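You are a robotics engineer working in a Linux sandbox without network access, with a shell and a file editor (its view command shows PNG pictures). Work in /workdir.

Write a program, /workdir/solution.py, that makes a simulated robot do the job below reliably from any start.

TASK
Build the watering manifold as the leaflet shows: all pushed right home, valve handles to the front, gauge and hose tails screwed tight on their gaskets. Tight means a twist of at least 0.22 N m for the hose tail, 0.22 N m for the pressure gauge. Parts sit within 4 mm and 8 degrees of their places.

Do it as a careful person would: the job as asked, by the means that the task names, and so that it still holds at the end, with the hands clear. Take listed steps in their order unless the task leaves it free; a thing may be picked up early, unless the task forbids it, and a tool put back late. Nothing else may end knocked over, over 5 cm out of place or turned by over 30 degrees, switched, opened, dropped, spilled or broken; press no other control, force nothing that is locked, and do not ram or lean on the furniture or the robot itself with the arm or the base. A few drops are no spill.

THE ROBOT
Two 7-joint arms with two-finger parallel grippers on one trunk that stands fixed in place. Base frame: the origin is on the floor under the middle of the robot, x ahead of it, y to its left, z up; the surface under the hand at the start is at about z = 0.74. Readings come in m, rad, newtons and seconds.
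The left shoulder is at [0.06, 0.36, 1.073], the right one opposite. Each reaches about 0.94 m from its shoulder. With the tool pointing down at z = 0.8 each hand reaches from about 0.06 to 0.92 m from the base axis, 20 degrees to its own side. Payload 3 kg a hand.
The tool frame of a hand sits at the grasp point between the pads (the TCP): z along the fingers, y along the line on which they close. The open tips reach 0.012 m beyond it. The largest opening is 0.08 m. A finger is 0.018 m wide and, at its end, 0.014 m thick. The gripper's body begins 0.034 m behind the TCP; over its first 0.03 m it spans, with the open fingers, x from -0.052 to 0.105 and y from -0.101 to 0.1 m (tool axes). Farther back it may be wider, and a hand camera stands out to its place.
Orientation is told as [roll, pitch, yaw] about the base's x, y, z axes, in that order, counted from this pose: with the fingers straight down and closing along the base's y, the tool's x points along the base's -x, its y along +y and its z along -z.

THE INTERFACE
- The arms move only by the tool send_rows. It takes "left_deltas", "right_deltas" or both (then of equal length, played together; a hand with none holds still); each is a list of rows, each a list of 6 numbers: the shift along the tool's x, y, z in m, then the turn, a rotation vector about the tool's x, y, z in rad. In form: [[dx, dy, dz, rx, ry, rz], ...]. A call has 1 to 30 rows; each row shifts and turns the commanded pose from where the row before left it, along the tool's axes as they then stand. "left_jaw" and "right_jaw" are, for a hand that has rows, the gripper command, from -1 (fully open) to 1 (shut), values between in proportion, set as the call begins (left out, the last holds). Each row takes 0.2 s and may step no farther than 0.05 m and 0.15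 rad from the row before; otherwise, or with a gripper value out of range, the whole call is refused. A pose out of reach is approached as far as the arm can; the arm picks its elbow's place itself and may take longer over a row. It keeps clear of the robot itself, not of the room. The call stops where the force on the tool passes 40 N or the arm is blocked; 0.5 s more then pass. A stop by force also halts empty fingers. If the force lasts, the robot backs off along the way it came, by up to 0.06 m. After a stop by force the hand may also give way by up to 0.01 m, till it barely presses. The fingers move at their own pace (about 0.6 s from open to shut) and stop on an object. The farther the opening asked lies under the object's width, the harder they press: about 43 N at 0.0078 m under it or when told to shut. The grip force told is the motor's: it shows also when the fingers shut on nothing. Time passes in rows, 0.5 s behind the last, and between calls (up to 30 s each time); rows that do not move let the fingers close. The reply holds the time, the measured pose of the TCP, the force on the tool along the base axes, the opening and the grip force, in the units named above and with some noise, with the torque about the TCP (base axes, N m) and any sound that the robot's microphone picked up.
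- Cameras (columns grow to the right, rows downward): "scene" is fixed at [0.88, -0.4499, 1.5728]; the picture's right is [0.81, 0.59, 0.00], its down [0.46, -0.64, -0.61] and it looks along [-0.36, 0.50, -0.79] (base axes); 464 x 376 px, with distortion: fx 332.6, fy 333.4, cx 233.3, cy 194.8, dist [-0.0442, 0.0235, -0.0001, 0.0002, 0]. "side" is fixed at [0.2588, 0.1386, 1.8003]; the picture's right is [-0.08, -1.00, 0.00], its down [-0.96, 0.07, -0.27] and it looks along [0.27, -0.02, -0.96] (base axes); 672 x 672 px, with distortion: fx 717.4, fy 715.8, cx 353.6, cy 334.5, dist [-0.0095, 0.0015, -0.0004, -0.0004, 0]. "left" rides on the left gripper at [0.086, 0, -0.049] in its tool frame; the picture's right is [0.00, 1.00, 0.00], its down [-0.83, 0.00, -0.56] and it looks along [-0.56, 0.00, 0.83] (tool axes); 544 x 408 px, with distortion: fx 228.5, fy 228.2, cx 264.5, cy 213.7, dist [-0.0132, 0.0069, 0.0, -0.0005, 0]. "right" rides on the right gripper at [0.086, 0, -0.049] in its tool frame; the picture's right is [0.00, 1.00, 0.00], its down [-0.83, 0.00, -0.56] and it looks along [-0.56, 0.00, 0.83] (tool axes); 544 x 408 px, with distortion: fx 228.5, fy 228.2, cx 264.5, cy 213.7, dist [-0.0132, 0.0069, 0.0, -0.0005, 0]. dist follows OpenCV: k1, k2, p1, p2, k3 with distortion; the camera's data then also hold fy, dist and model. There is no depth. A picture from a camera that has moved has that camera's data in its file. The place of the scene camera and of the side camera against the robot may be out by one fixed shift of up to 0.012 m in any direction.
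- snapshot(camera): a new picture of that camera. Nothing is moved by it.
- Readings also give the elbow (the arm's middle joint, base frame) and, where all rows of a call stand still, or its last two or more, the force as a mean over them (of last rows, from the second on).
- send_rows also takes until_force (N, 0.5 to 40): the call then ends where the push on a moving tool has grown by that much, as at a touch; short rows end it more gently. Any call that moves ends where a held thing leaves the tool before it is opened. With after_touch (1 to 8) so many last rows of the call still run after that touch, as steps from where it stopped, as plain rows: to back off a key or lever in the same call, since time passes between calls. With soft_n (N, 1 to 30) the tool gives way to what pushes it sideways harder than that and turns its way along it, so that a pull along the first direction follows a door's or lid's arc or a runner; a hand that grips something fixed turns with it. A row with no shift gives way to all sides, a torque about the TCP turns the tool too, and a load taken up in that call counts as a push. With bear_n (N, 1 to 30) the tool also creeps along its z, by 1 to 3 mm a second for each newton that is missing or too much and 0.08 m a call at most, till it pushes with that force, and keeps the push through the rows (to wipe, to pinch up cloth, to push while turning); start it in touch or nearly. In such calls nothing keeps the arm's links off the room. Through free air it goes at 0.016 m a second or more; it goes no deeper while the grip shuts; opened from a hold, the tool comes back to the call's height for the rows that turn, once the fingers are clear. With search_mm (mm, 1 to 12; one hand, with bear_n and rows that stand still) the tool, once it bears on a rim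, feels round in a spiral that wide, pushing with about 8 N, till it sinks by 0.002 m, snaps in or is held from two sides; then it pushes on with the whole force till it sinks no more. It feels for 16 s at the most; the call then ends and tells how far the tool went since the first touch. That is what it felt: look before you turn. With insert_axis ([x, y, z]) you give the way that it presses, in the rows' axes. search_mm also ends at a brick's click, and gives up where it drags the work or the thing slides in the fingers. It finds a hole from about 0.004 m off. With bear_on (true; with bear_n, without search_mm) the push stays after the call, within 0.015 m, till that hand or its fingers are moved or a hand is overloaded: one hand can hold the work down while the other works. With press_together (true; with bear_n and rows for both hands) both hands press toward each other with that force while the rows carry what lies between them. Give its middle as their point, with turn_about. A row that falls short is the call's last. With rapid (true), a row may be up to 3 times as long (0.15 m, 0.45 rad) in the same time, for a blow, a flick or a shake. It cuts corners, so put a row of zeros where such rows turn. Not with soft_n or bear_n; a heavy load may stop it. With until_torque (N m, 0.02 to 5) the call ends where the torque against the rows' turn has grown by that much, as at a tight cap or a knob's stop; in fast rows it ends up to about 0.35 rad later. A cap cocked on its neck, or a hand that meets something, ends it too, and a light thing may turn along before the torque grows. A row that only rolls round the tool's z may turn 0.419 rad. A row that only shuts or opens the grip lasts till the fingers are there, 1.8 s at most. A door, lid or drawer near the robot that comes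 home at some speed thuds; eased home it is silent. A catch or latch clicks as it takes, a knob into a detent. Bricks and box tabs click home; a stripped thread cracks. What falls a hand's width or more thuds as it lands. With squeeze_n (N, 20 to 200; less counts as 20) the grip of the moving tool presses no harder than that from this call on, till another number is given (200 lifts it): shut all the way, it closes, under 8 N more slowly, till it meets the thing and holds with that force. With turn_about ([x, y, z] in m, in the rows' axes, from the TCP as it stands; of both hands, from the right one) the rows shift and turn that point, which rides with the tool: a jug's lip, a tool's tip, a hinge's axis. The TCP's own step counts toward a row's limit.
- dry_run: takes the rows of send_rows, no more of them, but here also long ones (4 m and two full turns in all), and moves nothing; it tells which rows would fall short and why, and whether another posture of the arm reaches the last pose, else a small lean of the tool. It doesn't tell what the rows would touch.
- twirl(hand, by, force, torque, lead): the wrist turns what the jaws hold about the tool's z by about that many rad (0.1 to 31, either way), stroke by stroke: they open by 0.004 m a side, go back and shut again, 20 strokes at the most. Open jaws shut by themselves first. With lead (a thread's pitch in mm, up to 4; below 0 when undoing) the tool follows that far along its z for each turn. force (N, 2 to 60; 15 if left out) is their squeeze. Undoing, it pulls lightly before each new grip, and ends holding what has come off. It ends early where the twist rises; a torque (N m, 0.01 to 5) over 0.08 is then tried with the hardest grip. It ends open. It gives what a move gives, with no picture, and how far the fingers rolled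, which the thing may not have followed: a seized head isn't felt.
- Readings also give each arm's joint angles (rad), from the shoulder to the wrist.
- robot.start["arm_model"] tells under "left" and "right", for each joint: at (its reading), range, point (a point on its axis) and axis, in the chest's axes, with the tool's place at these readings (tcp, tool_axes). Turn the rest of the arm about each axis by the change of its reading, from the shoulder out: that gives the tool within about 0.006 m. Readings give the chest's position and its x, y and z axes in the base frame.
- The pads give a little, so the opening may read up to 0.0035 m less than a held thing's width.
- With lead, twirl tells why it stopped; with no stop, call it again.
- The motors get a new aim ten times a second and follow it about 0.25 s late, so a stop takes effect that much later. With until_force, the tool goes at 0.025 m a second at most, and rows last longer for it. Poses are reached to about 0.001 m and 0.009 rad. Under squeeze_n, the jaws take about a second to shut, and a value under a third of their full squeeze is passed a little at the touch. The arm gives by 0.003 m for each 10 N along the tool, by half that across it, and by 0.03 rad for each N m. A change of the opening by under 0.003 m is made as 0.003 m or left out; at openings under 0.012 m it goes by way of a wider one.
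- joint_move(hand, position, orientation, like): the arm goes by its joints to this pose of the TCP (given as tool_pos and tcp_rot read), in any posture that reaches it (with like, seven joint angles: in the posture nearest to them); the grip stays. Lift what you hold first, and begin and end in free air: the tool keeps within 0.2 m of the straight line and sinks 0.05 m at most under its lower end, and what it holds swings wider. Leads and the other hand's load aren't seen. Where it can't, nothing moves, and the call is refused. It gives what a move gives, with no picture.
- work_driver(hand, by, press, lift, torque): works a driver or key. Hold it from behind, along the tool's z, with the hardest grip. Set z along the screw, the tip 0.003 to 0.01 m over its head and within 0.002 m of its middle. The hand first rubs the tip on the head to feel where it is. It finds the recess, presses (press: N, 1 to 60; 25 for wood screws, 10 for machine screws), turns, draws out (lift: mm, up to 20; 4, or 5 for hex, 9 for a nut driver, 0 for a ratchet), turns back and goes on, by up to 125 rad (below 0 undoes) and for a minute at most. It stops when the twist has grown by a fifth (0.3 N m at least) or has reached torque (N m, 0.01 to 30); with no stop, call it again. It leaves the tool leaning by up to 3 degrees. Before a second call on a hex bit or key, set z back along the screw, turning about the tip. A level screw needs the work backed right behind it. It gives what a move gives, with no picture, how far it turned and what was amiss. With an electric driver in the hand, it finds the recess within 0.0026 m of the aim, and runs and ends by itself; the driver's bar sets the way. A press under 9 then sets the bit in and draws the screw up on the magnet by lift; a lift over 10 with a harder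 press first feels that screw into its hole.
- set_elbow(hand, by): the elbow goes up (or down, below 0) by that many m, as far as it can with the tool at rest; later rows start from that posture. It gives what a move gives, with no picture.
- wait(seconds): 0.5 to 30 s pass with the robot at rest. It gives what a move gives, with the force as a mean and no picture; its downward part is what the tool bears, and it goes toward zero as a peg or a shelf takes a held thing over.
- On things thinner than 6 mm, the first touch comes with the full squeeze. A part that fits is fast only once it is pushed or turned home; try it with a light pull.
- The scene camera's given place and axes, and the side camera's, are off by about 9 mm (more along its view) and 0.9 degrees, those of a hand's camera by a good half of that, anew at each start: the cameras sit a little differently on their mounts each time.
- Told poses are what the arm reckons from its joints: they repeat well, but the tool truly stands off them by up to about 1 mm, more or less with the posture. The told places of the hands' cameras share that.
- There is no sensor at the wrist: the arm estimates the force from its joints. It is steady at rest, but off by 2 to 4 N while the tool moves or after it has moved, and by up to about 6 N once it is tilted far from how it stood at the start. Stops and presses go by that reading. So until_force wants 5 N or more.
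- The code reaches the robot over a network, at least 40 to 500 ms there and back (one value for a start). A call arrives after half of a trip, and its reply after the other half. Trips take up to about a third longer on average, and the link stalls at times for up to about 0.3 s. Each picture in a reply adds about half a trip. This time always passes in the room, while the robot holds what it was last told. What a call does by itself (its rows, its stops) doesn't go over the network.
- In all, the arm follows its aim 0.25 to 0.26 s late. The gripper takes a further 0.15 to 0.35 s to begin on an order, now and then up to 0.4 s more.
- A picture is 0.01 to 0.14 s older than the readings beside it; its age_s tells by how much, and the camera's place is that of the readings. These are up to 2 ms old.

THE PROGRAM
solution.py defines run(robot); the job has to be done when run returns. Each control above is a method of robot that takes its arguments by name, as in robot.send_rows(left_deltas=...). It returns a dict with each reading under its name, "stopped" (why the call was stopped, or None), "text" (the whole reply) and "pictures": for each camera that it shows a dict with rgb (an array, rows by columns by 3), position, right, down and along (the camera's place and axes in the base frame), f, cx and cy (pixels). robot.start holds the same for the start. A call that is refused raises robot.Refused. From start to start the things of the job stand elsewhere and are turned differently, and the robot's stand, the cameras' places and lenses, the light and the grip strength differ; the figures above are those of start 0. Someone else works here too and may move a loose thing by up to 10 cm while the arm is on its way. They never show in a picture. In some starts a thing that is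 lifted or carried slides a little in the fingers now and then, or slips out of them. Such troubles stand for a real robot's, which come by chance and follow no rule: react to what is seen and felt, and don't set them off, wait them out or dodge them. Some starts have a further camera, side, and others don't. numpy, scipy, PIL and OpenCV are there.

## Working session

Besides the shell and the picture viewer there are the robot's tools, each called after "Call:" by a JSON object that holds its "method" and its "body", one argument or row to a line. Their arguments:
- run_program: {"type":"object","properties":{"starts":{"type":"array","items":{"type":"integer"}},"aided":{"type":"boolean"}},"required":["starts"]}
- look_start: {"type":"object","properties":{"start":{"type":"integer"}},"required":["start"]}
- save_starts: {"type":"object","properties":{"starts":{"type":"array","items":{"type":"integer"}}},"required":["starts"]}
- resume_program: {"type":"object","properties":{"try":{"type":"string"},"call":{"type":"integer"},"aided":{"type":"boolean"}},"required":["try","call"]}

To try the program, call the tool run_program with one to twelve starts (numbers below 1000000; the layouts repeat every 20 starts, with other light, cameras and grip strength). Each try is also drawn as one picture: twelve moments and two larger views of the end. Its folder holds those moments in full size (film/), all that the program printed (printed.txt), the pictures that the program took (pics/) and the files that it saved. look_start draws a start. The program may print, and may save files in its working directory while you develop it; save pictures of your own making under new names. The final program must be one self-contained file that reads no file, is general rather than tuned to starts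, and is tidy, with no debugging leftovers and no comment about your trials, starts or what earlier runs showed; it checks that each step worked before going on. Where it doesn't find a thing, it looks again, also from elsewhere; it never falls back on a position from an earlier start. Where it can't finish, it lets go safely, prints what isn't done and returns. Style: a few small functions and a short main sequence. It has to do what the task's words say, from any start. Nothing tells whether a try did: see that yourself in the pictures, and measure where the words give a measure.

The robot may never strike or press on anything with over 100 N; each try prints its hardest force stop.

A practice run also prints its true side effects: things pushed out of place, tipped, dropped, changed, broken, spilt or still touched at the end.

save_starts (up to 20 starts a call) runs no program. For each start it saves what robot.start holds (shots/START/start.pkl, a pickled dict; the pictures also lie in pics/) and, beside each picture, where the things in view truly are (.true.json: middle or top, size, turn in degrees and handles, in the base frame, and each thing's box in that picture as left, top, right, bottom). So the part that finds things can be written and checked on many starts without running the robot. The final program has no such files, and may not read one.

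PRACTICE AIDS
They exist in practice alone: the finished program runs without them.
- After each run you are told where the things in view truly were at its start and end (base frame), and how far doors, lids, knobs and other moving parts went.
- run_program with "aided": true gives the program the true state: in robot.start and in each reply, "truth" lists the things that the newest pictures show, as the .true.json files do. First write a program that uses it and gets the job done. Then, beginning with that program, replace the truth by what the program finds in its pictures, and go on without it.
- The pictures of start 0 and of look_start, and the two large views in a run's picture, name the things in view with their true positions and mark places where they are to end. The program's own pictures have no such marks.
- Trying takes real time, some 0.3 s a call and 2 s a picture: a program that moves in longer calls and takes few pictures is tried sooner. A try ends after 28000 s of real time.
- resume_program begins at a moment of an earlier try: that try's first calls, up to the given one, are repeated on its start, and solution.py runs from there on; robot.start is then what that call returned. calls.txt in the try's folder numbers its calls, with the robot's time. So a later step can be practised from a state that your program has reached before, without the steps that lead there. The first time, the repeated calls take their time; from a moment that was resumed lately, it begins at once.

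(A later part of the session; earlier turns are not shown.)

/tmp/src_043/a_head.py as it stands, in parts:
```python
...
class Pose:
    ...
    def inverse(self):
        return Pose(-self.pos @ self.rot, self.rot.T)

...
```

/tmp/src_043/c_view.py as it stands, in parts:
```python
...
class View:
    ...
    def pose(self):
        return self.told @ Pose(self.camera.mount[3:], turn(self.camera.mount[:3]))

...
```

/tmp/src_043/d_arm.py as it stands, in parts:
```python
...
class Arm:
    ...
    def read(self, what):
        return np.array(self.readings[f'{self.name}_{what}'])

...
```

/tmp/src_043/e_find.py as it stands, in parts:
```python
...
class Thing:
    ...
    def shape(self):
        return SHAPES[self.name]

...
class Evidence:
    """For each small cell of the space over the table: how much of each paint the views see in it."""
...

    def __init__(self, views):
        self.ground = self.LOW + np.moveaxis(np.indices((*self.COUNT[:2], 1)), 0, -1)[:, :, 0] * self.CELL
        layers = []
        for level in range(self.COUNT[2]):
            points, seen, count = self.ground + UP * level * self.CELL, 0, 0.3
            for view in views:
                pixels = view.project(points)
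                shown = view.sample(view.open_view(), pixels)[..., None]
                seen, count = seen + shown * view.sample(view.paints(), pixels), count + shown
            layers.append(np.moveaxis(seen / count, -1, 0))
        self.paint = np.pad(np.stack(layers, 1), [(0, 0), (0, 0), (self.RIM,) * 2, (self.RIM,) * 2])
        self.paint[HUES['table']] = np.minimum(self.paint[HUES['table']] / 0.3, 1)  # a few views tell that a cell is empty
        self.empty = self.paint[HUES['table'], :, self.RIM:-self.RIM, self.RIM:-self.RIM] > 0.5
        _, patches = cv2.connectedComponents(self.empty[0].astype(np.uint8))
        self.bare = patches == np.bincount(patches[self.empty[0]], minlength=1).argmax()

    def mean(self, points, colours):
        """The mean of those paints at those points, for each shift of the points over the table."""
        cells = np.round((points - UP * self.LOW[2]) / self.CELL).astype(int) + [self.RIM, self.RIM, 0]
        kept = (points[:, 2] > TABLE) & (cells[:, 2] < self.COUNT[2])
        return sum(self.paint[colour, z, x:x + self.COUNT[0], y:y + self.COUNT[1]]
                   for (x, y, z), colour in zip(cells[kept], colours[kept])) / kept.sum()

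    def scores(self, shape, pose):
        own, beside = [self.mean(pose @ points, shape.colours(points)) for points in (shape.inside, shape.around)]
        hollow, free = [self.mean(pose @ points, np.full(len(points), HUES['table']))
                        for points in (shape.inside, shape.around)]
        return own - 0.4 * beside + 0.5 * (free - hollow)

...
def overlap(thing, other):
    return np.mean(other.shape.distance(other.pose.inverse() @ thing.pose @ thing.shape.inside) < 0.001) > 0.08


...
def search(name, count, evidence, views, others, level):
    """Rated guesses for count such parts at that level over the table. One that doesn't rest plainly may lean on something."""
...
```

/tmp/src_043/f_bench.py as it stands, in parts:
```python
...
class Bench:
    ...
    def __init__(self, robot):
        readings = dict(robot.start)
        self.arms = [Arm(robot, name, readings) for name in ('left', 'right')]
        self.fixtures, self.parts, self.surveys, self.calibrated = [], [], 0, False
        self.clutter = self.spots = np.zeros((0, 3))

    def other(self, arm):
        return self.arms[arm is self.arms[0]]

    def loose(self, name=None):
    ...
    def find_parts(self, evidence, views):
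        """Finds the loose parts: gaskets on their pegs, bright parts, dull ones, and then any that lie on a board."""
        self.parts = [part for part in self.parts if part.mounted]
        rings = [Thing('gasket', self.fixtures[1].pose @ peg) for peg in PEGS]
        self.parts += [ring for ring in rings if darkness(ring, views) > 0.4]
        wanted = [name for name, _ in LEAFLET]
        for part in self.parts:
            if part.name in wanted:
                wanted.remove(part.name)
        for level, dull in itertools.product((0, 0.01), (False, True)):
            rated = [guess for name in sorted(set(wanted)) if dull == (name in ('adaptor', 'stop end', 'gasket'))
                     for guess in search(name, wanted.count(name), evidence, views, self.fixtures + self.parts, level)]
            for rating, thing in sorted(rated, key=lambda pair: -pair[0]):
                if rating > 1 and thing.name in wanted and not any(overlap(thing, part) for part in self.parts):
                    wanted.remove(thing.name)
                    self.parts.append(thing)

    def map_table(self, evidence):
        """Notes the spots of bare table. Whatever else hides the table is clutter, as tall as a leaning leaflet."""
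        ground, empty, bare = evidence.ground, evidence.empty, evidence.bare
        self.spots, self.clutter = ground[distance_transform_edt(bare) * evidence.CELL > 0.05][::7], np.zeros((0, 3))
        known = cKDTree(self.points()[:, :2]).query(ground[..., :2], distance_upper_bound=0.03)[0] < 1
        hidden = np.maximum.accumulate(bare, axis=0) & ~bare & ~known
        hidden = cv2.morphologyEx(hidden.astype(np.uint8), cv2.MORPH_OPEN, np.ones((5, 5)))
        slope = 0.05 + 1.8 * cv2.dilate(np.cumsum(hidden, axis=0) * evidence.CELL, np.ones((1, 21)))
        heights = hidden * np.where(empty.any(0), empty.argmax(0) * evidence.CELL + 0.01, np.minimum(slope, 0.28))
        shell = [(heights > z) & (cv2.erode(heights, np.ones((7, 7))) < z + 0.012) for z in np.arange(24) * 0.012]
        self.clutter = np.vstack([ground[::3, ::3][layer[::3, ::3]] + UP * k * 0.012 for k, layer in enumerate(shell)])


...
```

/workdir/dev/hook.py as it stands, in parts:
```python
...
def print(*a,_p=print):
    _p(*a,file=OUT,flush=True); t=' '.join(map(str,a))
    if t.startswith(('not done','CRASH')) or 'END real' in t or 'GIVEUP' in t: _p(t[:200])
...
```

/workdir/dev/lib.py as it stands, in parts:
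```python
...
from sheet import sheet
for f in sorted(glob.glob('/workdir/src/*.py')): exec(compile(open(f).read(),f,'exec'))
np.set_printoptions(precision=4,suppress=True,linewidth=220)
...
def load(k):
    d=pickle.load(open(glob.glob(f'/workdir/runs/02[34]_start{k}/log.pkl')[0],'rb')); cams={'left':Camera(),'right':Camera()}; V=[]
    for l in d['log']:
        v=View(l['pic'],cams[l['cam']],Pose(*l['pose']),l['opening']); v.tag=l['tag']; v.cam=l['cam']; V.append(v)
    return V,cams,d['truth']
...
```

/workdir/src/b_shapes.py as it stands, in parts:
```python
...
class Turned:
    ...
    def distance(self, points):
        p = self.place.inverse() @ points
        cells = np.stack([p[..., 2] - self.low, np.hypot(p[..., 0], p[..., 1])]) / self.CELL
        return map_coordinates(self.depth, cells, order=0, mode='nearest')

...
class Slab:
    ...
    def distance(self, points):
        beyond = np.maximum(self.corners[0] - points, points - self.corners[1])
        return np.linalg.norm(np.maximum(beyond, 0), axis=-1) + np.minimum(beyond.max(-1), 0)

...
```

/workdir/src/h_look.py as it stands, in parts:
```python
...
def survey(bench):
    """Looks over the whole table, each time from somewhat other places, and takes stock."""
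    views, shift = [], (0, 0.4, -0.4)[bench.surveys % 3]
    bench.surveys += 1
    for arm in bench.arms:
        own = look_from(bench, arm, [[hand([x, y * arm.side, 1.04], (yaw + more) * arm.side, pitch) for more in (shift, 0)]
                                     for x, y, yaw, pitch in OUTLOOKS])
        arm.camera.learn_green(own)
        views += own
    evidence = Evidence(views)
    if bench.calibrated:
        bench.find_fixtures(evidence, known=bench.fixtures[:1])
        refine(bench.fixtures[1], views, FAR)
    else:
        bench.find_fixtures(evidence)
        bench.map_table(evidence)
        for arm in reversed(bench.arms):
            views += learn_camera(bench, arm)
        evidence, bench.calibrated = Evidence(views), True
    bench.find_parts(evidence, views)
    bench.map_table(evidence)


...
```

```bash
cd /workdir && cat > /tmp/t5.py <<'P'
import pickle,numpy as np,collections
R=pickle.load(open('/tmp/cand0.pkl','rb'))+pickle.load(open('/tmp/cand1.pkl','rb'))
def pick(r):
    if r['m1']>r['m0']+0.1: return r['c1'],r['t1'],r['m1'],r['l1'],r['o2']
    return r['c0'],r['t0'],r['m0'],r['l0'],r['o1']
by=collections.defaultdict(list)
for r in R: by[r['case'],r['name']].append(r)
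for (case,name),rs in sorted(by.items(),key=lambda x:(x[0][1],x[0][0])):
    out=[]
    for u in rs[0]['odd']:
        if u['name']!=name: continue
        good=[r for r in rs if np.linalg.norm(pick(r)[0]-u['centre'])<0.009]
        if not good: out.append('MISS t%d %s'%(u['tilt'],u['centre'])); continue
        r=max(good,key=lambda r:pick(r)[2]+pick(r)[3]); c,t,m,l,o=pick(r); out.append('*L%d#%d s%.2f m%.2f l%.2f o%.2f e%d t%d/%d'%(r['level']*100,r['rank'],r['s'],m,l,o,np.linalg.norm(c-u['centre'])*1000,t,u['tilt']))
    bad=[r for r in rs if not any(np.linalg.norm(pick(r)[0]-u['centre'])<0.03 for u in r['T']) and pick(r)[4]<0.2]
    if bad:
        r=max(bad,key=lambda r:pick(r)[2]+pick(r)[3]); c,t,m,l,o=pick(r); out.append('F s%.2f m%.2f l%.2f o%.2f %s'%(r['s'],m,l,o,np.round(c[:2]*100).astype(int)))
    print(name[:8],case[4:].replace('start',''),' | '.join(out))
P
python /tmp/t5.py
```

```text
adaptor 1_v136 *L0#5 s0.58 m0.36 l0.63 o0.00 e3 t180/114
adaptor 1_v148 *L1#5 s0.71 m0.52 l0.74 o0.00 e3 t111/114
adaptor 8_v159 *L1#2 s0.79 m0.71 l0.75 o0.00 e1 t91/90
adaptor 8_v173 *L1#3 s0.78 m0.70 l0.74 o0.00 e2 t91/90
gasket 1_v241 *L0#5 s0.55 m0.75 l0.82 o0.00 e3 t89/90 | F s0.53 m0.65 l0.96 o0.00 [91 30]
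gasket 1_v263 *L0#2 s0.57 m0.70 l0.80 o0.00 e2 t89/90 | F s0.51 m0.55 l0.88 o0.00 [92 30]
gasket 1_v285 *L0#0 s0.58 m0.68 l0.82 o0.00 e3 t89/90 | F s0.44 m0.39 l0.73 o0.00 [92 24]
gasket 1_v297 *L0#1 s0.60 m0.72 l0.81 o0.00 e3 t89/90 | F s0.53 m0.69 l0.94 o0.00 [91 30]
gasket 4_v123 MISS t34 [0.522, 0.216, 0.759] | F s0.54 m0.52 l0.94 o0.00 [85 16]
gasket 4_v136 *L1#6 s0.51 m0.75 l0.74 o0.00 e0 t34/40 | F s0.77 m0.42 l0.91 o0.00 [93 51]
gasket 4_v162 *L1#3 s0.60 m0.80 l0.75 o0.00 e0 t28/29 | F s0.55 m0.50 l0.94 o0.00 [85 16]
gasket 4_v175 *L1#3 s0.57 m0.65 l0.70 o0.17 e1 t17/156 | MISS t0 [0.543, 0.205, 0.75] | *L1#1 s0.64 m0.84 l0.88 o0.00 e1 t33/32 | F s0.75 m0.40 l0.68 o0.00 [93 51]
gasket 4_v186 *L1#2 s0.56 m0.65 l0.69 o0.17 e1 t17/156 | MISS t0 [0.543, 0.205, 0.75] | *L1#0 s0.60 m0.79 l0.83 o0.00 e1 t30/32 | F s0.54 m0.46 l0.71 o0.00 [93 51]
gasket 26_v066 *L1#1 s0.57 m0.76 l0.77 o0.00 e1 t32/34 | F s0.64 m0.46 l0.48 o0.00 [92 43]
gasket 26_v083 *L1#0 s0.59 m0.79 l0.84 o0.07 e1 t29/33 | F s0.53 m0.47 l0.49 o0.00 [36 70]
gasket 26_v094 *L1#1 s0.61 m0.82 l0.87 o0.00 e0 t32/33 | F s0.46 m0.41 l0.62 o0.00 [93 42]
riser 11_v028 *L1#4 s0.88 m0.77 l0.92 o0.00 e1 t90/90 | F s0.80 m0.41 l0.93 o0.00 [ 81 -18]
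riser 11_v046 *L1#2 s0.88 m0.81 l0.92 o0.00 e1 t90/90 | *L0#4 s0.96 m0.73 l0.95 o0.00 e1 t89/90 | F s0.74 m0.42 l0.90 o0.00 [ 80 -21]
riser 11_v066 *L1#0 s0.82 m0.69 l0.87 o0.00 e1 t90/90 | *L1#7 s0.74 m0.87 l0.96 o0.00 e1 t90/90 | F s0.81 m0.49 l0.91 o0.00 [ 81 -18]
riser 11_v078 *L1#4 s0.79 m0.72 l0.87 o0.00 e0 t90/90 | *L0#7 s0.80 m0.83 l0.97 o0.00 e1 t90/90 | F s0.84 m0.37 l0.93 o0.00 [ 81 -18]
riser 11_v096 *L1#0 s0.79 m0.91 l0.96 o0.00 e1 t89/90 | F s0.75 m0.41 l0.95 o0.00 [82 -6]
riser 1_v033 *L1#6 s0.73 m0.74 l0.86 o0.00 e1 t89/90 | F s0.77 m0.47 l0.97 o0.00 [89 36]
riser 1_v051 *L1#0 s0.80 m0.82 l0.93 o0.00 e0 t90/90 | *L1#3 s0.75 m0.66 l0.81 o0.00 e1 t91/90 | F s0.71 m0.39 l0.96 o0.00 [89 36]
riser 4_v034 *L0#4 s0.88 m0.75 l0.97 o0.00 e0 t89/90 | F s0.81 m0.47 l0.93 o0.00 [ 84 -10]
riser 4_v052 *L1#3 s0.91 m0.76 l0.96 o0.00 e2 t89/90 | *L1#0 s0.94 m0.82 l0.95 o0.00 e0 t89/90 | F s0.76 m0.48 l0.92 o0.00 [ 84 -10]
riser 4_v072 *L0#2 s0.88 m0.81 l0.92 o0.00 e1 t90/90 | F s0.72 m0.45 l0.95 o0.00 [83 -1]
riser 8_v059 *L1#2 s0.86 m0.80 l0.93 o0.00 e2 t89/90 | F s0.83 m0.39 l0.86 o0.00 [ 68 -16]
riser 8_v081 *L1#0 s0.85 m0.80 l0.94 o0.00 e1 t89/90 | F s0.75 m0.43 l0.89 o0.00 [ 68 -16]
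riser 8_v095 *L1#4 s0.77 m0.81 l0.95 o0.00 e1 t89/90 | F s0.84 m0.44 l0.89 o0.00 [ 68 -16]
riser 22_v030 *L1#7 s0.72 m0.70 l0.80 o0.00 e1 t88/90 | F s0.78 m0.53 l0.94 o0.00 [ 79 -13]
riser 22_v054 *L1#2 s0.78 m0.72 l0.88 o0.00 e1 t89/90 | F s0.76 m0.47 l0.93 o0.00 [ 79 -13]
riser 22_v069 *L0#0 s1.02 m0.67 l0.81 o0.00 e0 t0/180 | F s0.71 m0.44 l0.93 o0.00 [ 79 -13]
stop end 8_v026 *L0#6 s0.71 m0.73 l0.66 o0.00 e1 t89/90
yellow v 11_v124 *L1#1 s0.51 m0.70 l0.50 o0.00 e0 t89/90
yellow v 11_v136 *L1#1 s0.53 m0.67 l0.48 o0.00 e0 t90/90
yellow v 11_v212 *L1#1 s0.54 m0.66 l0.48 o0.00 e0 t90/90
yellow v 11_v225 *L1#0 s0.54 m0.69 l0.50 o0.00 e0 t90/90
yellow v 11_v237 *L1#1 s0.52 m0.71 l0.50 o0.00 e0 t89/90
yellow v 11_v253 *L1#1 s0.53 m0.69 l0.48 o0.00 e0 t90/90
yellow v 11_v269 *L1#0 s0.54 m0.71 l0.49 o0.00 e0 t89/90
yellow v 11_v286 *L0#0 s0.63 m0.72 l0.49 o0.00 e0 t89/90
yellow v 11_v300 *L0#1 s0.60 m0.66 l0.47 o0.00 e0 t90/90
yellow v 11_v382 *L1#1 s0.53 m0.68 l0.48 o0.00 e0 t90/90
yellow v 11_v397 *L1#1 s0.54 m0.70 l0.49 o0.00 e0 t89/90 | F s0.52 m0.26 l0.42 o0.00 [80 23]
yellow v 11_v412 *L0#0 s0.63 m0.71 l0.50 o0.00 e0 t89/90 | F s0.44 m0.19 l0.32 o0.00 [36 13]
yellow v 8_v139 *L1#1 s0.78 m0.68 l0.70 o0.00 e1 t89/90
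```

```bash
cd /workdir && awk '/STEP 15 /,/STEP 16/' runs/047_start22/full.txt | cut -c1-260 | head -60;  sed -n '/ 429 #220 shift_aside/,/ 528 #270/p' runs/047_start22/full.txt | cut -c1-260
```

```text
1425 #709 STEP 15 hose tail
1436 #715 shift_aside hose tail left  tilt 112>25 cost 2.0 tilts 55 31 yaws -174 -144 [ 442.7 -263.4  762.5] -> [384.3 169.4 748.1]
1448 #719   v134 take hose tail met 0.57 [ 442.3 -263.4  762.5] d [-0.4  0.   0. ] [0.  0.  0.9] 
1456 #724     held w 0.0345 f 32.2
fitting the hose tail: joint_move was refused: it found no way there; nothing moved
1473 #730     let go gap -4.8 put_down
1501 #745     joint_move right [ 562.5 -102.4 1080.4] F [-1.8, 1.8, -0.8] w 0.0795  
1504 #747   v136 look_at_stem hose tail NOT SEEN met 0.39 like 0.00 d [0. 0. 0.] [0. 0. 0.] 
1542 #769 survey 17 [] v138
1554 #774 shift_aside hose tail left  tilt 112>25 cost 2.0 tilts 54 31 yaws -173 -128 [ 442.  -263.1  762.5] -> [326.7 -89.6 748.1]
1566 #778   v148 take hose tail met 0.58 [ 441.3 -263.1  762.5] d [-0.7 -0.   0. ] [-0.  0.  1.] 
1574 #783     held w 0.0345 f 32.2
fitting the hose tail: joint_move was refused: it found no way there; nothing moved
1589 #789     let go gap -4.6 put_down
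1618 #803   v150 look_at_stem hose tail NOT SEEN met 0.38 like 0.00 d [0. 0. 0.] [0. 0. 0.] 
1656 #825 survey 17 [] v152
1667 #830 shift_aside hose tail left  tilt 112>25 cost 2.0 tilts 54 31 yaws -170 -125 [ 440.3 -260.4  762.5] -> [326.3 -97.5 748.1]
1679 #834   v162 take hose tail met 0.55 [ 440.5 -261.6  762.5] d [ 0.1 -1.2  0. ] [-0.  -0.  -1.7] 
1686 #839     held w 0.0345 f 32.2
1694 #843     joint_move left [ 324.  -101.7 1080.3] F [-0.6, 0.7, -0.4] w 0.0345  
1702 #846     let go gap 1.0 put_down
1705 #848 screw_on hose tail right  tilt 0>0 cost 0.9 tilts 0 0 yaws 54 45 [326.3 -97.5 740. ] -> [568.8 -97.3 906.5]
1717 #853   v164 take hose tail met 0.34 [326.3 -97.5 740. ] d [0. 0. 0.] [0. 0. 0.] 
fitting the hose tail: the hose tail is not seen where it should be
1736 #864   v165 look_at_stem hose tail NOT SEEN met 0.39 like 0.00 d [0. 0. 0.] [0. 0. 0.] 
1770 #886 survey 17 [] v167
1779 #891 screw_on hose tail right  tilt 0>0 cost 0.7 tilts 0 0 yaws 75 45 [335.9 -87.5 740. ] -> [568.8 -97.3 906.5]
1785 #894   v177 take hose tail met 0.91 [335.2 -86.3 740. ] d [-0.6  1.2  0. ] [0. 0. 0.] 
1793 #899     held w 0.0348 f 31.6
1794 #901     send_rows right [527.4 -84.9 969.9] F [-1.0, 0.8, 0.1] w 0.0 stopped in row 7 (right hand): the held thing left the tool {'heard': 'thud'}
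fitting the hose tail: the right hand was stopped on its way: stopped in row 7 (right hand): the held thing left the tool; the commanded pose is now the measured one
1800 #904     let go gap 45.1 free_hands
1812 #912   v179 look_at_stem hose tail NOT SEEN met 0.38 like 0.00 d [0. 0. 0.] [0. 0. 0.] 
1849 #934 survey 17 [] v181
1860 #939 shift_aside hose tail right  tilt 112>25 cost 1.9 tilts 55 31 yaws 18 123 [ 327.3 -385.   762.5] -> [ 417.2 -284.5  748.1]
1865 #942   v191 take hose tail met 0.63 [ 326.8 -383.4  762.5] d [-0.5  1.6  0. ] [ 0.   0.  -0.9] 
1873 #947     held w 0.0351 f 31.3
1882 #951     let go gap 0.2 put_down
1885 #953 screw_on hose tail right  tilt 0>0 cost 1.0 tilts 0 0 yaws 18 45 [ 417.2 -284.5  740. ] -> [568.8 -97.3 906.5]
1892 #957   v193 take hose tail met 0.83 [ 422.3 -290.8  740. ] d [ 5.1 -6.3  0. ] [0. 0. 0.] 
1900 #962     held w 0.0351 f 31.3
1904 #966   v195 held hose tail [-0.5 -0.4 -0.   0. ] 0.71 [-0.4 -0.4 -0.1  0.6] 0.73   F32.1
1904 #966   v195 misplacement yellow valve met 0.60 [-0.9  0.   0. ] 
1907 #968     send_rows right [569.  -97.5 932.5] F [-1.5, 1.0, 0.5] w 0.0351 UNTIL 
1920 #977     twirl right [567.6 -98.1 929.8] F [-1.6, 1.8, 1.6] w 0.0542  {'fingers rolled': 9.495, 'strokes': 5}
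1962 #978     twirl right [567.5 -98.9 927. ] F [-1.0, 0.2, 2.1] w 0.0542  {'fingers rolled': 9.495, 'strokes': 5}
2004 #979     twirl right [568.1 -98.6 925.1] F [-2.7, 0.4, 1.6] w 0.0545 the twist at the wrist rose to the torque asked for {'fingers rolled': 6.126, 'strokes': 5}
2054 #989   v196 confirm hose tail SEEN met 0.90 like 0.78 d [ 0.2 -0.1  1.1] [ 0.6 -0.7 -0. ] 
2054 #989 STEP 16 gauge
 429 #220 shift_aside riser right  tilt 89>0 cost 2.4 tilts 0 89 yaws 104 119 [338.  186.1 753. ] -> [355.5 314.9 741. ]
 449 #223   v64 take riser met 0.74 [337.1 186.6 753. ] d [-0.9  0.4  0. ] [0.  0.  0.8] true [0.346, 0.152, 0.753] y15 t90
 457 #228     held w 0.0255 f 0.1
 466 #232     let go gap -0.5 put_down
 470 #234 push_on riser right  tilt 0>0 cost 0.3 tilts 0 0 yaws 59 15 [355.5 314.9 741. ] -> [ 569.2 -192.3  795. ]
 476 #237   v66 take riser met 0.23 [355.5 314.9 741. ] d [0. 0. 0.] [0. 0. 0.] true [0.373, 0.325, 0.775] y88 t180
fitting the riser: the riser is not seen where it should be
 494 #248   v67 look_at_stem riser NOT SEEN met 0.27 like 0.04 d [0. 0. 0.] [0. 0. 0.] true [0.568, -0.098, 0.83] y-30 t0
 528 #270 survey 17 [] v69
```

```bash
cd /workdir && cp -r src /tmp/src_047 && python - <<'P'
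def sub(f,a,b):
    s=open('/workdir/src/'+f).read(); assert s.count(a)==1,(f,a,s.count(a)); open('/workdir/src/'+f,'w').write(s.replace(a,b))
# detection
sub('e_find.py','''    def __init__(self, views):
        self.ground =''','''    def __init__(self, views, doubt=0.0):
        self.doubt = doubt  # taken off the score of anything that seems to be at each spot
        self.ground =''')
sub('e_find.py',"        return own - 0.4 * beside + 0.5 * (free - hollow)","        return own - 0.4 * beside + 0.5 * (free - hollow) - self.doubt")
sub('e_find.py','''    return np.mean(other.shape.distance(other.pose.inverse() @ thing.pose @ thing.shape.inside) < 0.001) > 0.08''',
'''    """Whether the thing takes the other's space. A gasket is so thin that much of it is close to what it lies on."""
    shared = np.mean(other.shape.distance(other.pose.inverse() @ thing.pose @ thing.shape.inside) < 0.001)
    return shared > (0.45 if thing.name == 'gasket' else 0.08)''')
sub('f_bench.py','''        self.fixtures, self.parts, self.surveys, self.calibrated = [], [], 0, False
''','''        self.fixtures, self.parts, self.surveys, self.calibrated = [], [], 0, False
        self.off_table = np.zeros(Evidence.COUNT[:2], bool)
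''')
sub('f_bench.py','''        for level, dull in itertools.product((0, 0.01), (False, True)):
            rated = [guess for name in sorted(set(wanted)) if dull == (name in ('adaptor', 'stop end', 'gasket'))
                     for guess in search(name, wanted.count(name), evidence, views, self.fixtures + self.parts, level)]
            for rating, thing in sorted(rated, key=lambda pair: -pair[0]):
                if rating > 1 and''','''        rated = []
        for (level, bar), dull in itertools.product(((0, 1.3), (0.01, 1)), (False, True)):
            rated += [guess for name in sorted(set(wanted)) if dull == (name in ('adaptor', 'stop end', 'gasket'))
                      for guess in search(name, wanted.count(name), evidence, views, self.fixtures + self.parts, level)]
            for rating, thing in sorted(rated, key=lambda pair: -pair[0]):
                if rating > (bar if dull else 1.3) and''')
sub('f_bench.py','''        hidden = np.maximum.accumulate''','''        if self.parts and not self.off_table.any():
            self.off_table = distance_transform_edt(bare | known) * evidence.CELL < 0.016
        hidden = np.maximum.accumulate''')
sub('h_look.py','''    evidence = Evidence(views)
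    if bench.calibrated:''','''    evidence = Evidence(views, 0.3 * bench.off_table)
    if bench.calibrated:''')
P
sed -n '/def find_parts/,/def map_table/p' src/f_bench.py; cat dev/t_plan.py | head -30
```

```text
    def find_parts(self, evidence, views):
        """Finds the loose parts: gaskets on their pegs, bright parts, dull ones, and then any that lie on a board."""
        self.parts = [part for part in self.parts if part.mounted]
        rings = [Thing('gasket', self.fixtures[1].pose @ peg) for peg in PEGS]
        self.parts += [ring for ring in rings if darkness(ring, views) > 0.4]
        wanted = [name for name, _ in LEAFLET]
        for part in self.parts:
            if part.name in wanted:
                wanted.remove(part.name)
        rated = []
        for (level, bar), dull in itertools.product(((0, 1.3), (0.01, 1)), (False, True)):
            rated += [guess for name in sorted(set(wanted)) if dull == (name in ('adaptor', 'stop end', 'gasket'))
                      for guess in search(name, wanted.count(name), evidence, views, self.fixtures + self.parts, level)]
            for rating, thing in sorted(rated, key=lambda pair: -pair[0]):
                if rating > (bar if dull else 1.3) and thing.name in wanted and not any(overlap(thing, part) for part in self.parts):
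                    wanted.remove(thing.name)
                    self.parts.append(thing)

    def map_table(self, evidence):
exec(open('/workdir/dev/lib.py').read())
from types import SimpleNamespace as NS
for k in map(int,sys.argv[1:]):
    V,cams,T,M,S=loadcal(k); V=[v for v in V if v.tag in('survey','cal')]
    B=Bench(NS(start=pickle.load(open(f'/workdir/shots/{k}/start.pkl','rb')))); B.fixtures=[M,S]
    t0=time.time(); E=Evidence(V); B.find_parts(E,V); B.map_table(E); t1=time.time()
    pickle.dump(dict(parts=[(t.name,t.pose.pos,t.pose.rot) for t in B.parts],clutter=B.clutter,spots=B.spots),open(f'/workdir/dev/cal/bench{k}.pkl','wb'))
    bad=[]
    for x in T:
        if x['name'] in NAMES and x['name']!='pressure gauge':
            c=[t for t in B.parts if t.name==NAMES[x['name']] and np.linalg.norm((t.middle-x['centre'])[:2])<0.014]
            if not c: bad.append(x['name'])
    print(k,len(B.parts),len(B.clutter),len(B.spots),bad,[round(darkness(Thing('gasket',S.pose@p),V),2) for p in PEGS],'%.0f'%(t1-t0))
```

```bash
cd /workdir; wc -l src/*.py; cat src/a_head.py src/b_shapes.py src/c_view.py
```

```text
   69 src/a_head.py
  151 src/b_shapes.py
  150 src/c_view.py
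  158 src/d_arm.py
  150 src/e_find.py
   86 src/f_bench.py
  202 src/g_plan.py
  172 src/h_look.py
  272 src/i_work.py
   56 src/j_main.py
 1466 total
"""Builds the watering manifold with two arms, guided by the two hand cameras."""
import itertools
from contextlib import contextmanager, suppress
from dataclasses import dataclass, replace

import cv2
import numpy as np
from scipy.ndimage import distance_transform_edt, map_coordinates
from scipy.optimize import least_squares
from scipy.spatial import cKDTree
from scipy.spatial.transform import Rotation

TABLE = 0.74
X, Y, UP = np.eye(3)
deg = np.radians


class Trouble(Exception):
    """A step did not work."""


def turn(vector):
    return Rotation.from_rotvec(vector).as_matrix()


def unit(vectors):
    return vectors / (np.linalg.norm(vectors, axis=-1, keepdims=True) + 1e-12)


def wrap(angle):
    return (angle + np.pi) % (2 * np.pi) - np.pi


@dataclass(eq=False)
class Pose:
    pos: np.ndarray
    rot: np.ndarray

    def __matmul__(self, other):
        """Chains two poses, or carries points from this frame into its parent."""
        if isinstance(other, Pose):
            return Pose(self @ other.pos, self.rot @ other.rot)
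        return np.asarray(other) @ self.rot.T + self.pos

    def inverse(self):
        return Pose(-self.pos @ self.rot, self.rot.T)

    def moved(self, shift):
        return Pose(self.pos + shift, self.rot)

    def raised(self, level):
        """The pose, lifted to that height if it is lower."""
        return self.moved(UP * max(level - self.pos[2], 0))

    @property
    def axis(self):
        return self.rot[:, 2]

    @property
    def tilt(self):
        return np.arccos(np.clip(self.rot[2, 2], -1, 1))

    @property
    def yaw(self):
        return np.arctan2(self.rot[1, 0], self.rot[0, 0])


def frame(x=0.0, y=0.0, z=0.0, yaw=0.0, pitch=0.0):
    return Pose(np.array([x, y, z]), turn(UP * yaw) @ turn(Y * pitch))
# ---------------------------------------------------------------- shapes of the parts

class Turned:
    """A turned solid, given by its section: (radius, height) corners in mm, anticlockwise."""
    CELL, MARGIN, SIDES = 0.00025, 0.02, 32

    def __init__(self, colour, section, place=frame()):
        self.colour, self.place = colour, place
        self.section = np.array(section) / 1000
        self.low = self.section[:, 1].min() - self.MARGIN
        cells = (self.section - [0, self.low]) / self.CELL
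        solid = np.zeros((cells.max(0) + self.MARGIN / self.CELL).astype(int)[::-1], np.uint8)
        cv2.fillPoly(solid, [np.round(cells).astype(np.int32)], 1)
        outside, inside = distance_transform_edt(1 - solid), distance_transform_edt(solid)
        self.depth = (outside - np.maximum(inside - 1, 0)) * self.CELL
        reach, top = self.section.max(0)
        self.corners = place @ list(itertools.product((-reach, reach), (-reach, reach), (self.low + self.MARGIN, top)))

    def distance(self, points):
        p = self.place.inverse() @ points
        cells = np.stack([p[..., 2] - self.low, np.hypot(p[..., 0], p[..., 1])]) / self.CELL
        return map_coordinates(self.depth, cells, order=0, mode='nearest')

    def edges(self):
        """Rows of point, direction, the normals of the two faces that meet there, and sharpness."""
        def spun(vector, shift=0.0):
            angle = (np.arange(self.SIDES) + shift) * 2 * np.pi / self.SIDES
            return np.c_[vector[0] * np.cos(angle), vector[0] * np.sin(angle), np.full(self.SIDES, vector[1])]

        steps = np.roll(self.section, -1, 0) - self.section
        normals = unit(steps[:, ::-1] * [1, -1])
        rows = []
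        for corner, step, normal, before in zip(self.section, steps, normals, np.roll(normals, 1, 0)):
            if corner[0] > 0 and before[0] * normal[1] > before[1] * normal[0]:
                rows.append((spun(corner), spun([1, 0], self.SIDES / 4), spun(before), spun(normal),
                             before @ normal < 0.6))
            count = int(abs(step[1]) / 0.003) if corner[0] > 0 else 0
            for part in (np.arange(count) + 0.5) / max(count, 1):
                rows.append((spun(corner + part * step), spun(unit(step)), spun(normal, -0.5), spun(normal, 0.5), False))
        rot = self.place.rot.T
        return np.vstack([np.c_[self.place @ p, t @ rot, a @ rot, b @ rot, np.full(self.SIDES, sharp)]
                          for p, t, a, b, sharp in rows])


class Slab:
    """A box between two corners in mm."""

    def __init__(self, colour, low, high):
        self.colour, self.corners = colour, np.array([low, high]) / 1000

    def distance(self, points):
        beyond = np.maximum(self.corners[0] - points, points - self.corners[1])
        return np.linalg.norm(np.maximum(beyond, 0), axis=-1) + np.minimum(beyond.max(-1), 0)

    def edges(self):
        rows, middle, half = [], self.corners.mean(0), np.ptp(self.corners, axis=0) / 2
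        for along, first, second in ((X, Y, UP), (X, -Y, UP), (Y, X, UP), (Y, -X, UP)):
            for step in np.arange(0.003 - half @ along, half @ along, 0.005):
                rows.append(np.r_[middle + half * (first + second) + step * along, along, first, second, 1])
        return np.array(rows)


class Shape:
    """Coloured pieces, with their edges and with sample points inside, on and around them."""

    def __init__(self, *pieces):
        self.pieces = pieces
        self.edges = np.vstack([piece.edges() for piece in pieces])
        corners = np.vstack([piece.corners for piece in pieces])
        spans = zip(corners.min(0) - 0.012, corners.max(0) + 0.012)
        grid = np.stack(np.meshgrid(*[np.arange(a, b, 0.003) for a, b in spans]), -1)
        grid += np.random.default_rng(0).uniform(-0.0015, 0.0015, grid.shape)
        depth = self.distance(grid)
        beside = np.minimum.accumulate(depth, axis=2) > 0.005

        def some(chosen, count):
            return np.random.default_rng(0).permutation(grid[chosen])[:count]

        inner, hues = (depth < -0.0005) & (depth > -0.008), self.colours(grid)
        self.inside = np.vstack([some(inner & (hues == hue), 90) for hue in np.unique(hues[inner])])
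        self.around, self.skin = some(beside & (depth < 0.01), 150), some((depth < 0.0002) & (depth > -0.002), 1500)

    def colours(self, points):
        """The paint of the piece that is nearest to each point."""
        nearest = np.argmin([piece.distance(points) for piece in self.pieces], axis=0)
        return np.array([HUES[piece.colour] for piece in self.pieces])[nearest]

    def distance(self, points):
        return np.min([piece.distance(points) for piece in self.pieces], axis=0)

    def contour(self, eye):
        """Points and directions of the outline and the creases that are seen from eye."""
        sight = unit(eye - self.edges[:, :3])
        first, second = [(self.edges[:, k:k + 3] * sight).sum(1) > 0 for k in (6, 9)]
        shown = (first != second) | (first & (self.edges[:, 12] > 0))
        edges, sight = self.edges[shown], sight[shown]
        rays = edges[:, None, :3] + sight[:, None] * np.geomspace(0.0005, 0.08, 24)[:, None]
        edges = edges[self.distance(rays).min(1) > -0.0005]
        return edges[:, :3], edges[:, 3:6]


def tube(colour, radius, low, high, bore=0.0, place=frame()):
    mouth = [(bore, high), (bore, high - 2), (0, high - 2)] if bore else [(0, high)]
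    return Turned(colour, [(0, low), (radius, low), (radius, high), *mouth], place)


def valve(colour):
    body = [(0, 0), (15.7, 0), (15.7, 15), (19.2, 24), (20.5, 31), (20.7, 44), (19.5, 52), (17.8, 62), (13, 62),
            (13, 76), (8.8, 76), (8.8, 74), (0, 74)]
    return Shape(Turned('grey', body), tube(colour, 11.3, 18, 30.5, place=frame(z=0.0375, pitch=deg(90))),
                 tube(colour, 5.8, 13.5, 65, place=frame(x=0.0355)))


# Log colour of each paint against the table's: the two ends of its run of (red/green, blue/green),
# the spread beside that run, and the range of its lightness.
PAINTS = {
    'table': ((-0.12, -0.09), (0.07, 0.045), 0.035, (-1.5, 0.8)),
    'white': ((0.19, 0.1), (0.29, 0.24), 0.035, (-0.7, 1.5)),
    'grey': ((0.08, 0.17), (0.24, 0.33), 0.04, (-1.1, 0.3)),
    'black': ((0.15, 0.15), (0.4, 0.05), 0.12, (-3.0, -1.4)),
    'wood': ((0.44, 0.0), (0.52, -0.19), 0.045, (-0.8, 0.8)),
    'orange': ((0.95, -0.2), (1.2, -1.0), 0.11, (-1.4, 0.6)),
    'red': ((1.1, 0.12), (1.8, 0.05), 0.11, (-1.4, 0.6)),
    'yellow': ((0.46, -0.38), (0.45, -2.4), 0.08, (-1.4, 0.6)),
    'blue': ((-0.05, 0.6), (-0.33, 0.95), 0.11, (-1.4, 0.6)),
}
HUES = {name: k for k, name in enumerate(PAINTS)}
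SOCKETS = (0.1425, 0.0475, -0.0475, -0.1425)  # along the manifold, from the brass end
PEGS = [frame(y=y, z=0.0207) for y in (0.0975, 0.0325, -0.0325, -0.0975)]
PIPE = frame(z=0.036, yaw=deg(90), pitch=deg(90))
SHAPES = {
    'manifold': Shape(tube('grey', 15.7, -189, 190, place=PIPE), tube('white', 13, -216, -189, place=PIPE),
                      tube('yellow', 17.6, 190, 210.5, place=PIPE), Slab('wood', (-40, -199.5, 0), (40, 199.5, 11.7)),
                      *[tube('grey', 15.7, 36, 82.5, 13.1, frame(y=y)) for y in SOCKETS]),
    'peg strip': Shape(Slab('wood', (-30, -130, 0), (30, 130, 8)),
                       *[tube('wood', r, -12.7, top, place=peg) for peg in PEGS for r, top in ((12.3, 1), (16.3, -1.8))]),
    'stop end': Shape(Turned('grey', [(13.2, 0), (15.8, 0), (15.8, 24.5), (14, 27.5), (0, 27.5), (0, 24), (13.2, 24)])),
    'riser': Shape(tube('white', 13, 0, 70, 10.4)),
    'red valve': valve('red'),
    'blue valve': valve('blue'),
    'yellow valve': valve('yellow'),
    'adaptor': Shape(tube('grey', 15.7, 0, 22), tube('grey', 17.8, 22, 36), tube('grey', 13, 36, 50, 8.8)),
    'gasket': Shape(Turned('black', [(15 + 2.4 * np.cos(a), 2 * np.sin(a)) for a in np.arange(8) * np.pi / 4])),
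    'hose tail': Shape(Turned('orange', [(13.7, 0), (16.8, 0), (16.8, 15), (7.8, 15), (7.9, 36), (7.1, 42.6),
                                         (4.6, 42.6), (4.6, 12), (13.7, 12)])),
    'gauge': Shape(tube('yellow', 16.8, 0, 16), tube('black', 24.9, 23.5, 43.7), tube('white', 22.7, 40, 44)),
}
# Tilt and roll, in degrees, of the parts that have fallen over.
LYING = {'end': [(90, 0), (180, 0)], 'riser': [(90, 0)], 'valve': [(90, 70), (90, 0), (90, -70)],
         'adaptor': [(90, 0), (180, 0)], 'gasket': [(18, 0), (35, 0), (60, 0), (90, 0)], 'tail': [(112, 0)],
         'gauge': [(70, 0), (180, 0)]}
# ---------------------------------------------------------------- pictures

def hand_boxes(opening):
    """The hand as boxes in the tool frame, the fingers first."""
    boxes = []
    for side in (-1, 1):
        for thick, back, front in ((0.015, -0.009, 0.012), (0.026, -0.034, -0.009)):
            near, far = sorted(side * (opening / 2 + np.array([0, thick])))
            boxes.append([(-0.0095, near, back), (0.0095, far, front)])
    return np.array(boxes + [[(-0.022, -0.101, -0.1), (0.022, 0.101, -0.034)],
                             [(-0.034, -0.101, -0.15), (0.034, 0.101, -0.06)],
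                             [(-0.052, -0.017, -0.08), (-0.02, 0.017, -0.044)],
                             [(0.02, -0.016, -0.1), (0.11, 0.016, -0.047)],
                             [(-0.046, -0.046, -0.26), (0.046, 0.046, -0.1)]])


def corners(boxes):
    return np.array([corner for box in boxes for corner in itertools.product(*box.T)])


def log_colour(rgb):
    r, g, b = np.moveaxis(np.log(rgb + 4), -1, 0)
    return np.stack([(r + g + b) / 3, r - g, b - g], -1)


class Camera:
    """What is learnt about a hand camera: how it sits on its mount and how it shows the table's green."""

    def __init__(self):
        self.mount, self.green = np.zeros(6), None

    def learn_green(self, views):
        spots = np.array(list(itertools.product(np.arange(0.32, 0.75, 0.01), np.arange(-0.4, 0.5, 0.01), [TABLE])))
        seen = np.vstack([log_colour(v.sample(v.rgb, v.project(spots[v.shows(spots)]))) for v in views])
        tint = seen[:, 1] + seen[:, 2]
        self.green = np.median(seen[tint < np.percentile(tint, 85)], axis=0)


class View:
    """A picture from a hand camera."""

    def __init__(self, picture, camera, tool, opening):
        self.picture, self.camera = picture, camera
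        u, _, vt = np.linalg.svd(np.stack([picture['right'], picture['down'], picture['along']], 1))
        self.told = Pose(np.array(picture['position']), u @ vt)
        self.rgb = cv2.GaussianBlur(picture['rgb'].astype(np.float32), (0, 0), 0.8)
        self.tones = self.rgb @ np.float32([[0.33, -1.2, 0.8], [0.34, 2.4, 0.0], [0.33, -1.2, -0.8]])
        self.tool, self.opening, self.cached = tool, opening, {}

    @property
    def pose(self):
        return self.told @ Pose(self.camera.mount[3:], turn(self.camera.mount[:3]))

    def project(self, points):
        p, lens = self.pose.inverse() @ points, self.picture
        x, y = [np.clip(p[..., k] / np.maximum(p[..., 2], 1e-3), -3, 3) for k in (0, 1)]
        k1, k2, p1, p2, k3 = lens['dist']
        r = x * x + y * y
        gain = 1 + np.minimum(r, 3) * (k1 + np.minimum(r, 3) * k2)
        return np.stack([lens['f'] * (x * gain + 2 * p1 * x * y + p2 * (r + 2 * x * x)) + lens['cx'],
                         lens['fy'] * (y * gain + p1 * (r + 2 * y * y) + 2 * p2 * x * y) + lens['cy']], -1)

    @staticmethod
    def sample(image, pixels):
        if pixels.size == 0:
            return np.zeros(pixels.shape[:-1] + image.shape[2:], np.float32)
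        grid = pixels.astype(np.float32).reshape(len(pixels), -1, 2)
        return cv2.remap(image, grid, None, cv2.INTER_LINEAR).reshape(pixels.shape[:-1] + image.shape[2:])

    def open_view(self):
        """1 where the hand itself is not in the way."""
        key = ('open', *self.camera.mount)
        if key not in self.cached:
            mask = np.ones(self.rgb.shape[:2], np.float32)
            for box in hand_boxes(self.opening)[:5]:
                pixels = self.project(self.tool @ corners([box]))
                cv2.fillConvexPoly(mask, cv2.convexHull(np.round(pixels).astype(np.int32)), 0)
            size = 7 if self.camera.mount.any() else 31
            self.cached[key] = cv2.erode(mask, np.ones((size, size)), borderValue=0)
        return self.cached[key]

    def shows(self, points):
        return self.sample(self.open_view(), self.project(points)) > 0.99

    def paints(self):
        """For each pixel, how likely each paint is. A thin dark line counts as black, however blurred."""
        if 'paints' not in self.cached:
            colour, like = log_colour(self.rgb) - self.camera.green, []
            for first, last, spread, lightness in PAINTS.values():
                run, tint = np.subtract(last, first), colour[..., 1:] - first
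                beside = tint - np.clip(tint @ run / (run @ run), 0, 1)[..., None] * run
                beyond = colour[..., 0] - np.clip(colour[..., 0], *lightness)
                like.append((1 + (beside ** 2).sum(-1) / spread ** 2 / 6 + (beyond / 0.35) ** 2) ** -4)
            dip = cv2.morphologyEx(colour[..., 0], cv2.MORPH_BLACKHAT, np.ones((9, 9)))
            line = np.clip(dip / 0.4 - 0.5, 0, 1)
            shares = like / (sum(like) + 0.01) * (1 - line)
            shares[HUES['black']] += line
            self.cached['paints'] = np.moveaxis(shares, 0, -1).astype(np.float32, order='C')
        return self.cached['paints']

    def edges_near(self, points, directions, reach):
        """The picture's edges within reach (pixels) of a contour: pixel, normal and strength of each."""
        pixels = self.project(points)
        along = unit(self.project(points + directions * 0.0005) - pixels)
        normals = along[:, ::-1] * [1, -1]
        offsets = np.arange(-reach - 1.5, reach + 1.6, 0.5)
        lines = pixels[:, None] + offsets[:, None] * normals[:, None]
        tones = sum(self.sample(self.tones, lines + k * along[:, None]) for k in (-1, 0, 1)) / 3
        slope = np.linalg.norm(tones[:, 4:] - tones[:, :-4], axis=-1) / (tones[..., 0].mean(1, keepdims=True) + 25)
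        left, middle, right = slope[:, :-2], slope[:, 1:-1], slope[:, 2:]
        offsets = offsets[3:-3]
        peaks = np.minimum(middle, 0.25) * ((middle >= left) & (middle > right)) * np.exp(-0.5 * (offsets / reach) ** 2)
        best = (np.arange(len(points)), peaks.argmax(1))
        fine = 0.25 * (left - right)[best] / np.minimum((left + right - 2 * middle)[best], -1e-6)
        found = pixels + (offsets[best[1]] + np.clip(fine, -0.25, 0.25))[:, None] * normals
        return found, normals, np.where(peaks[best] > 0, np.clip(middle[best] / 0.12 - 0.25, 0, 1), 0)


def fit_edges(views, shapes, place, values, spread, reaches=(4, 3, 2, 1.5)):
    """Adjusts values till the shapes, at the poses that place(values) gives, lie on the pictures' edges.

    spread tells how far off each value may be. Returns the values and the share of the contours that was met.
    """
    first = np.array(values, float)
    steps, met = np.zeros(len(first)), 0.0
    for reach in reaches:
        matches = []
        for (k, pose), view in itertools.product(enumerate(place(first + steps * spread)), views):
            points, directions = shapes[k].contour(pose.inverse() @ view.pose.pos)
            shown = view.shows(pose @ points)
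            if shown.sum() > 5:
                matches.append((view, k, points[shown],
                                *view.edges_near(pose @ points[shown], directions[shown] @ pose.rot.T, reach)))
        if not matches:
            break
        weights = np.concatenate([match[-1] for match in matches])

        def misses(steps):
            poses = place(first + steps * spread)
            return np.concatenate([((view.project(poses[k] @ points) - found) * normals).sum(1)
                                   for view, k, points, found, normals, _ in matches])

        def residuals(steps):
            miss = misses(steps) / (0.25 * reach)
            return np.r_[np.sign(miss) * np.sqrt(weights * np.log1p(miss ** 2)), steps]

        steps = least_squares(residuals, steps, max_nfev=12).x
        met = np.mean(weights * (np.abs(misses(steps)) < 1))
    place(first + steps * spread)
    return first + steps * spread, met
```

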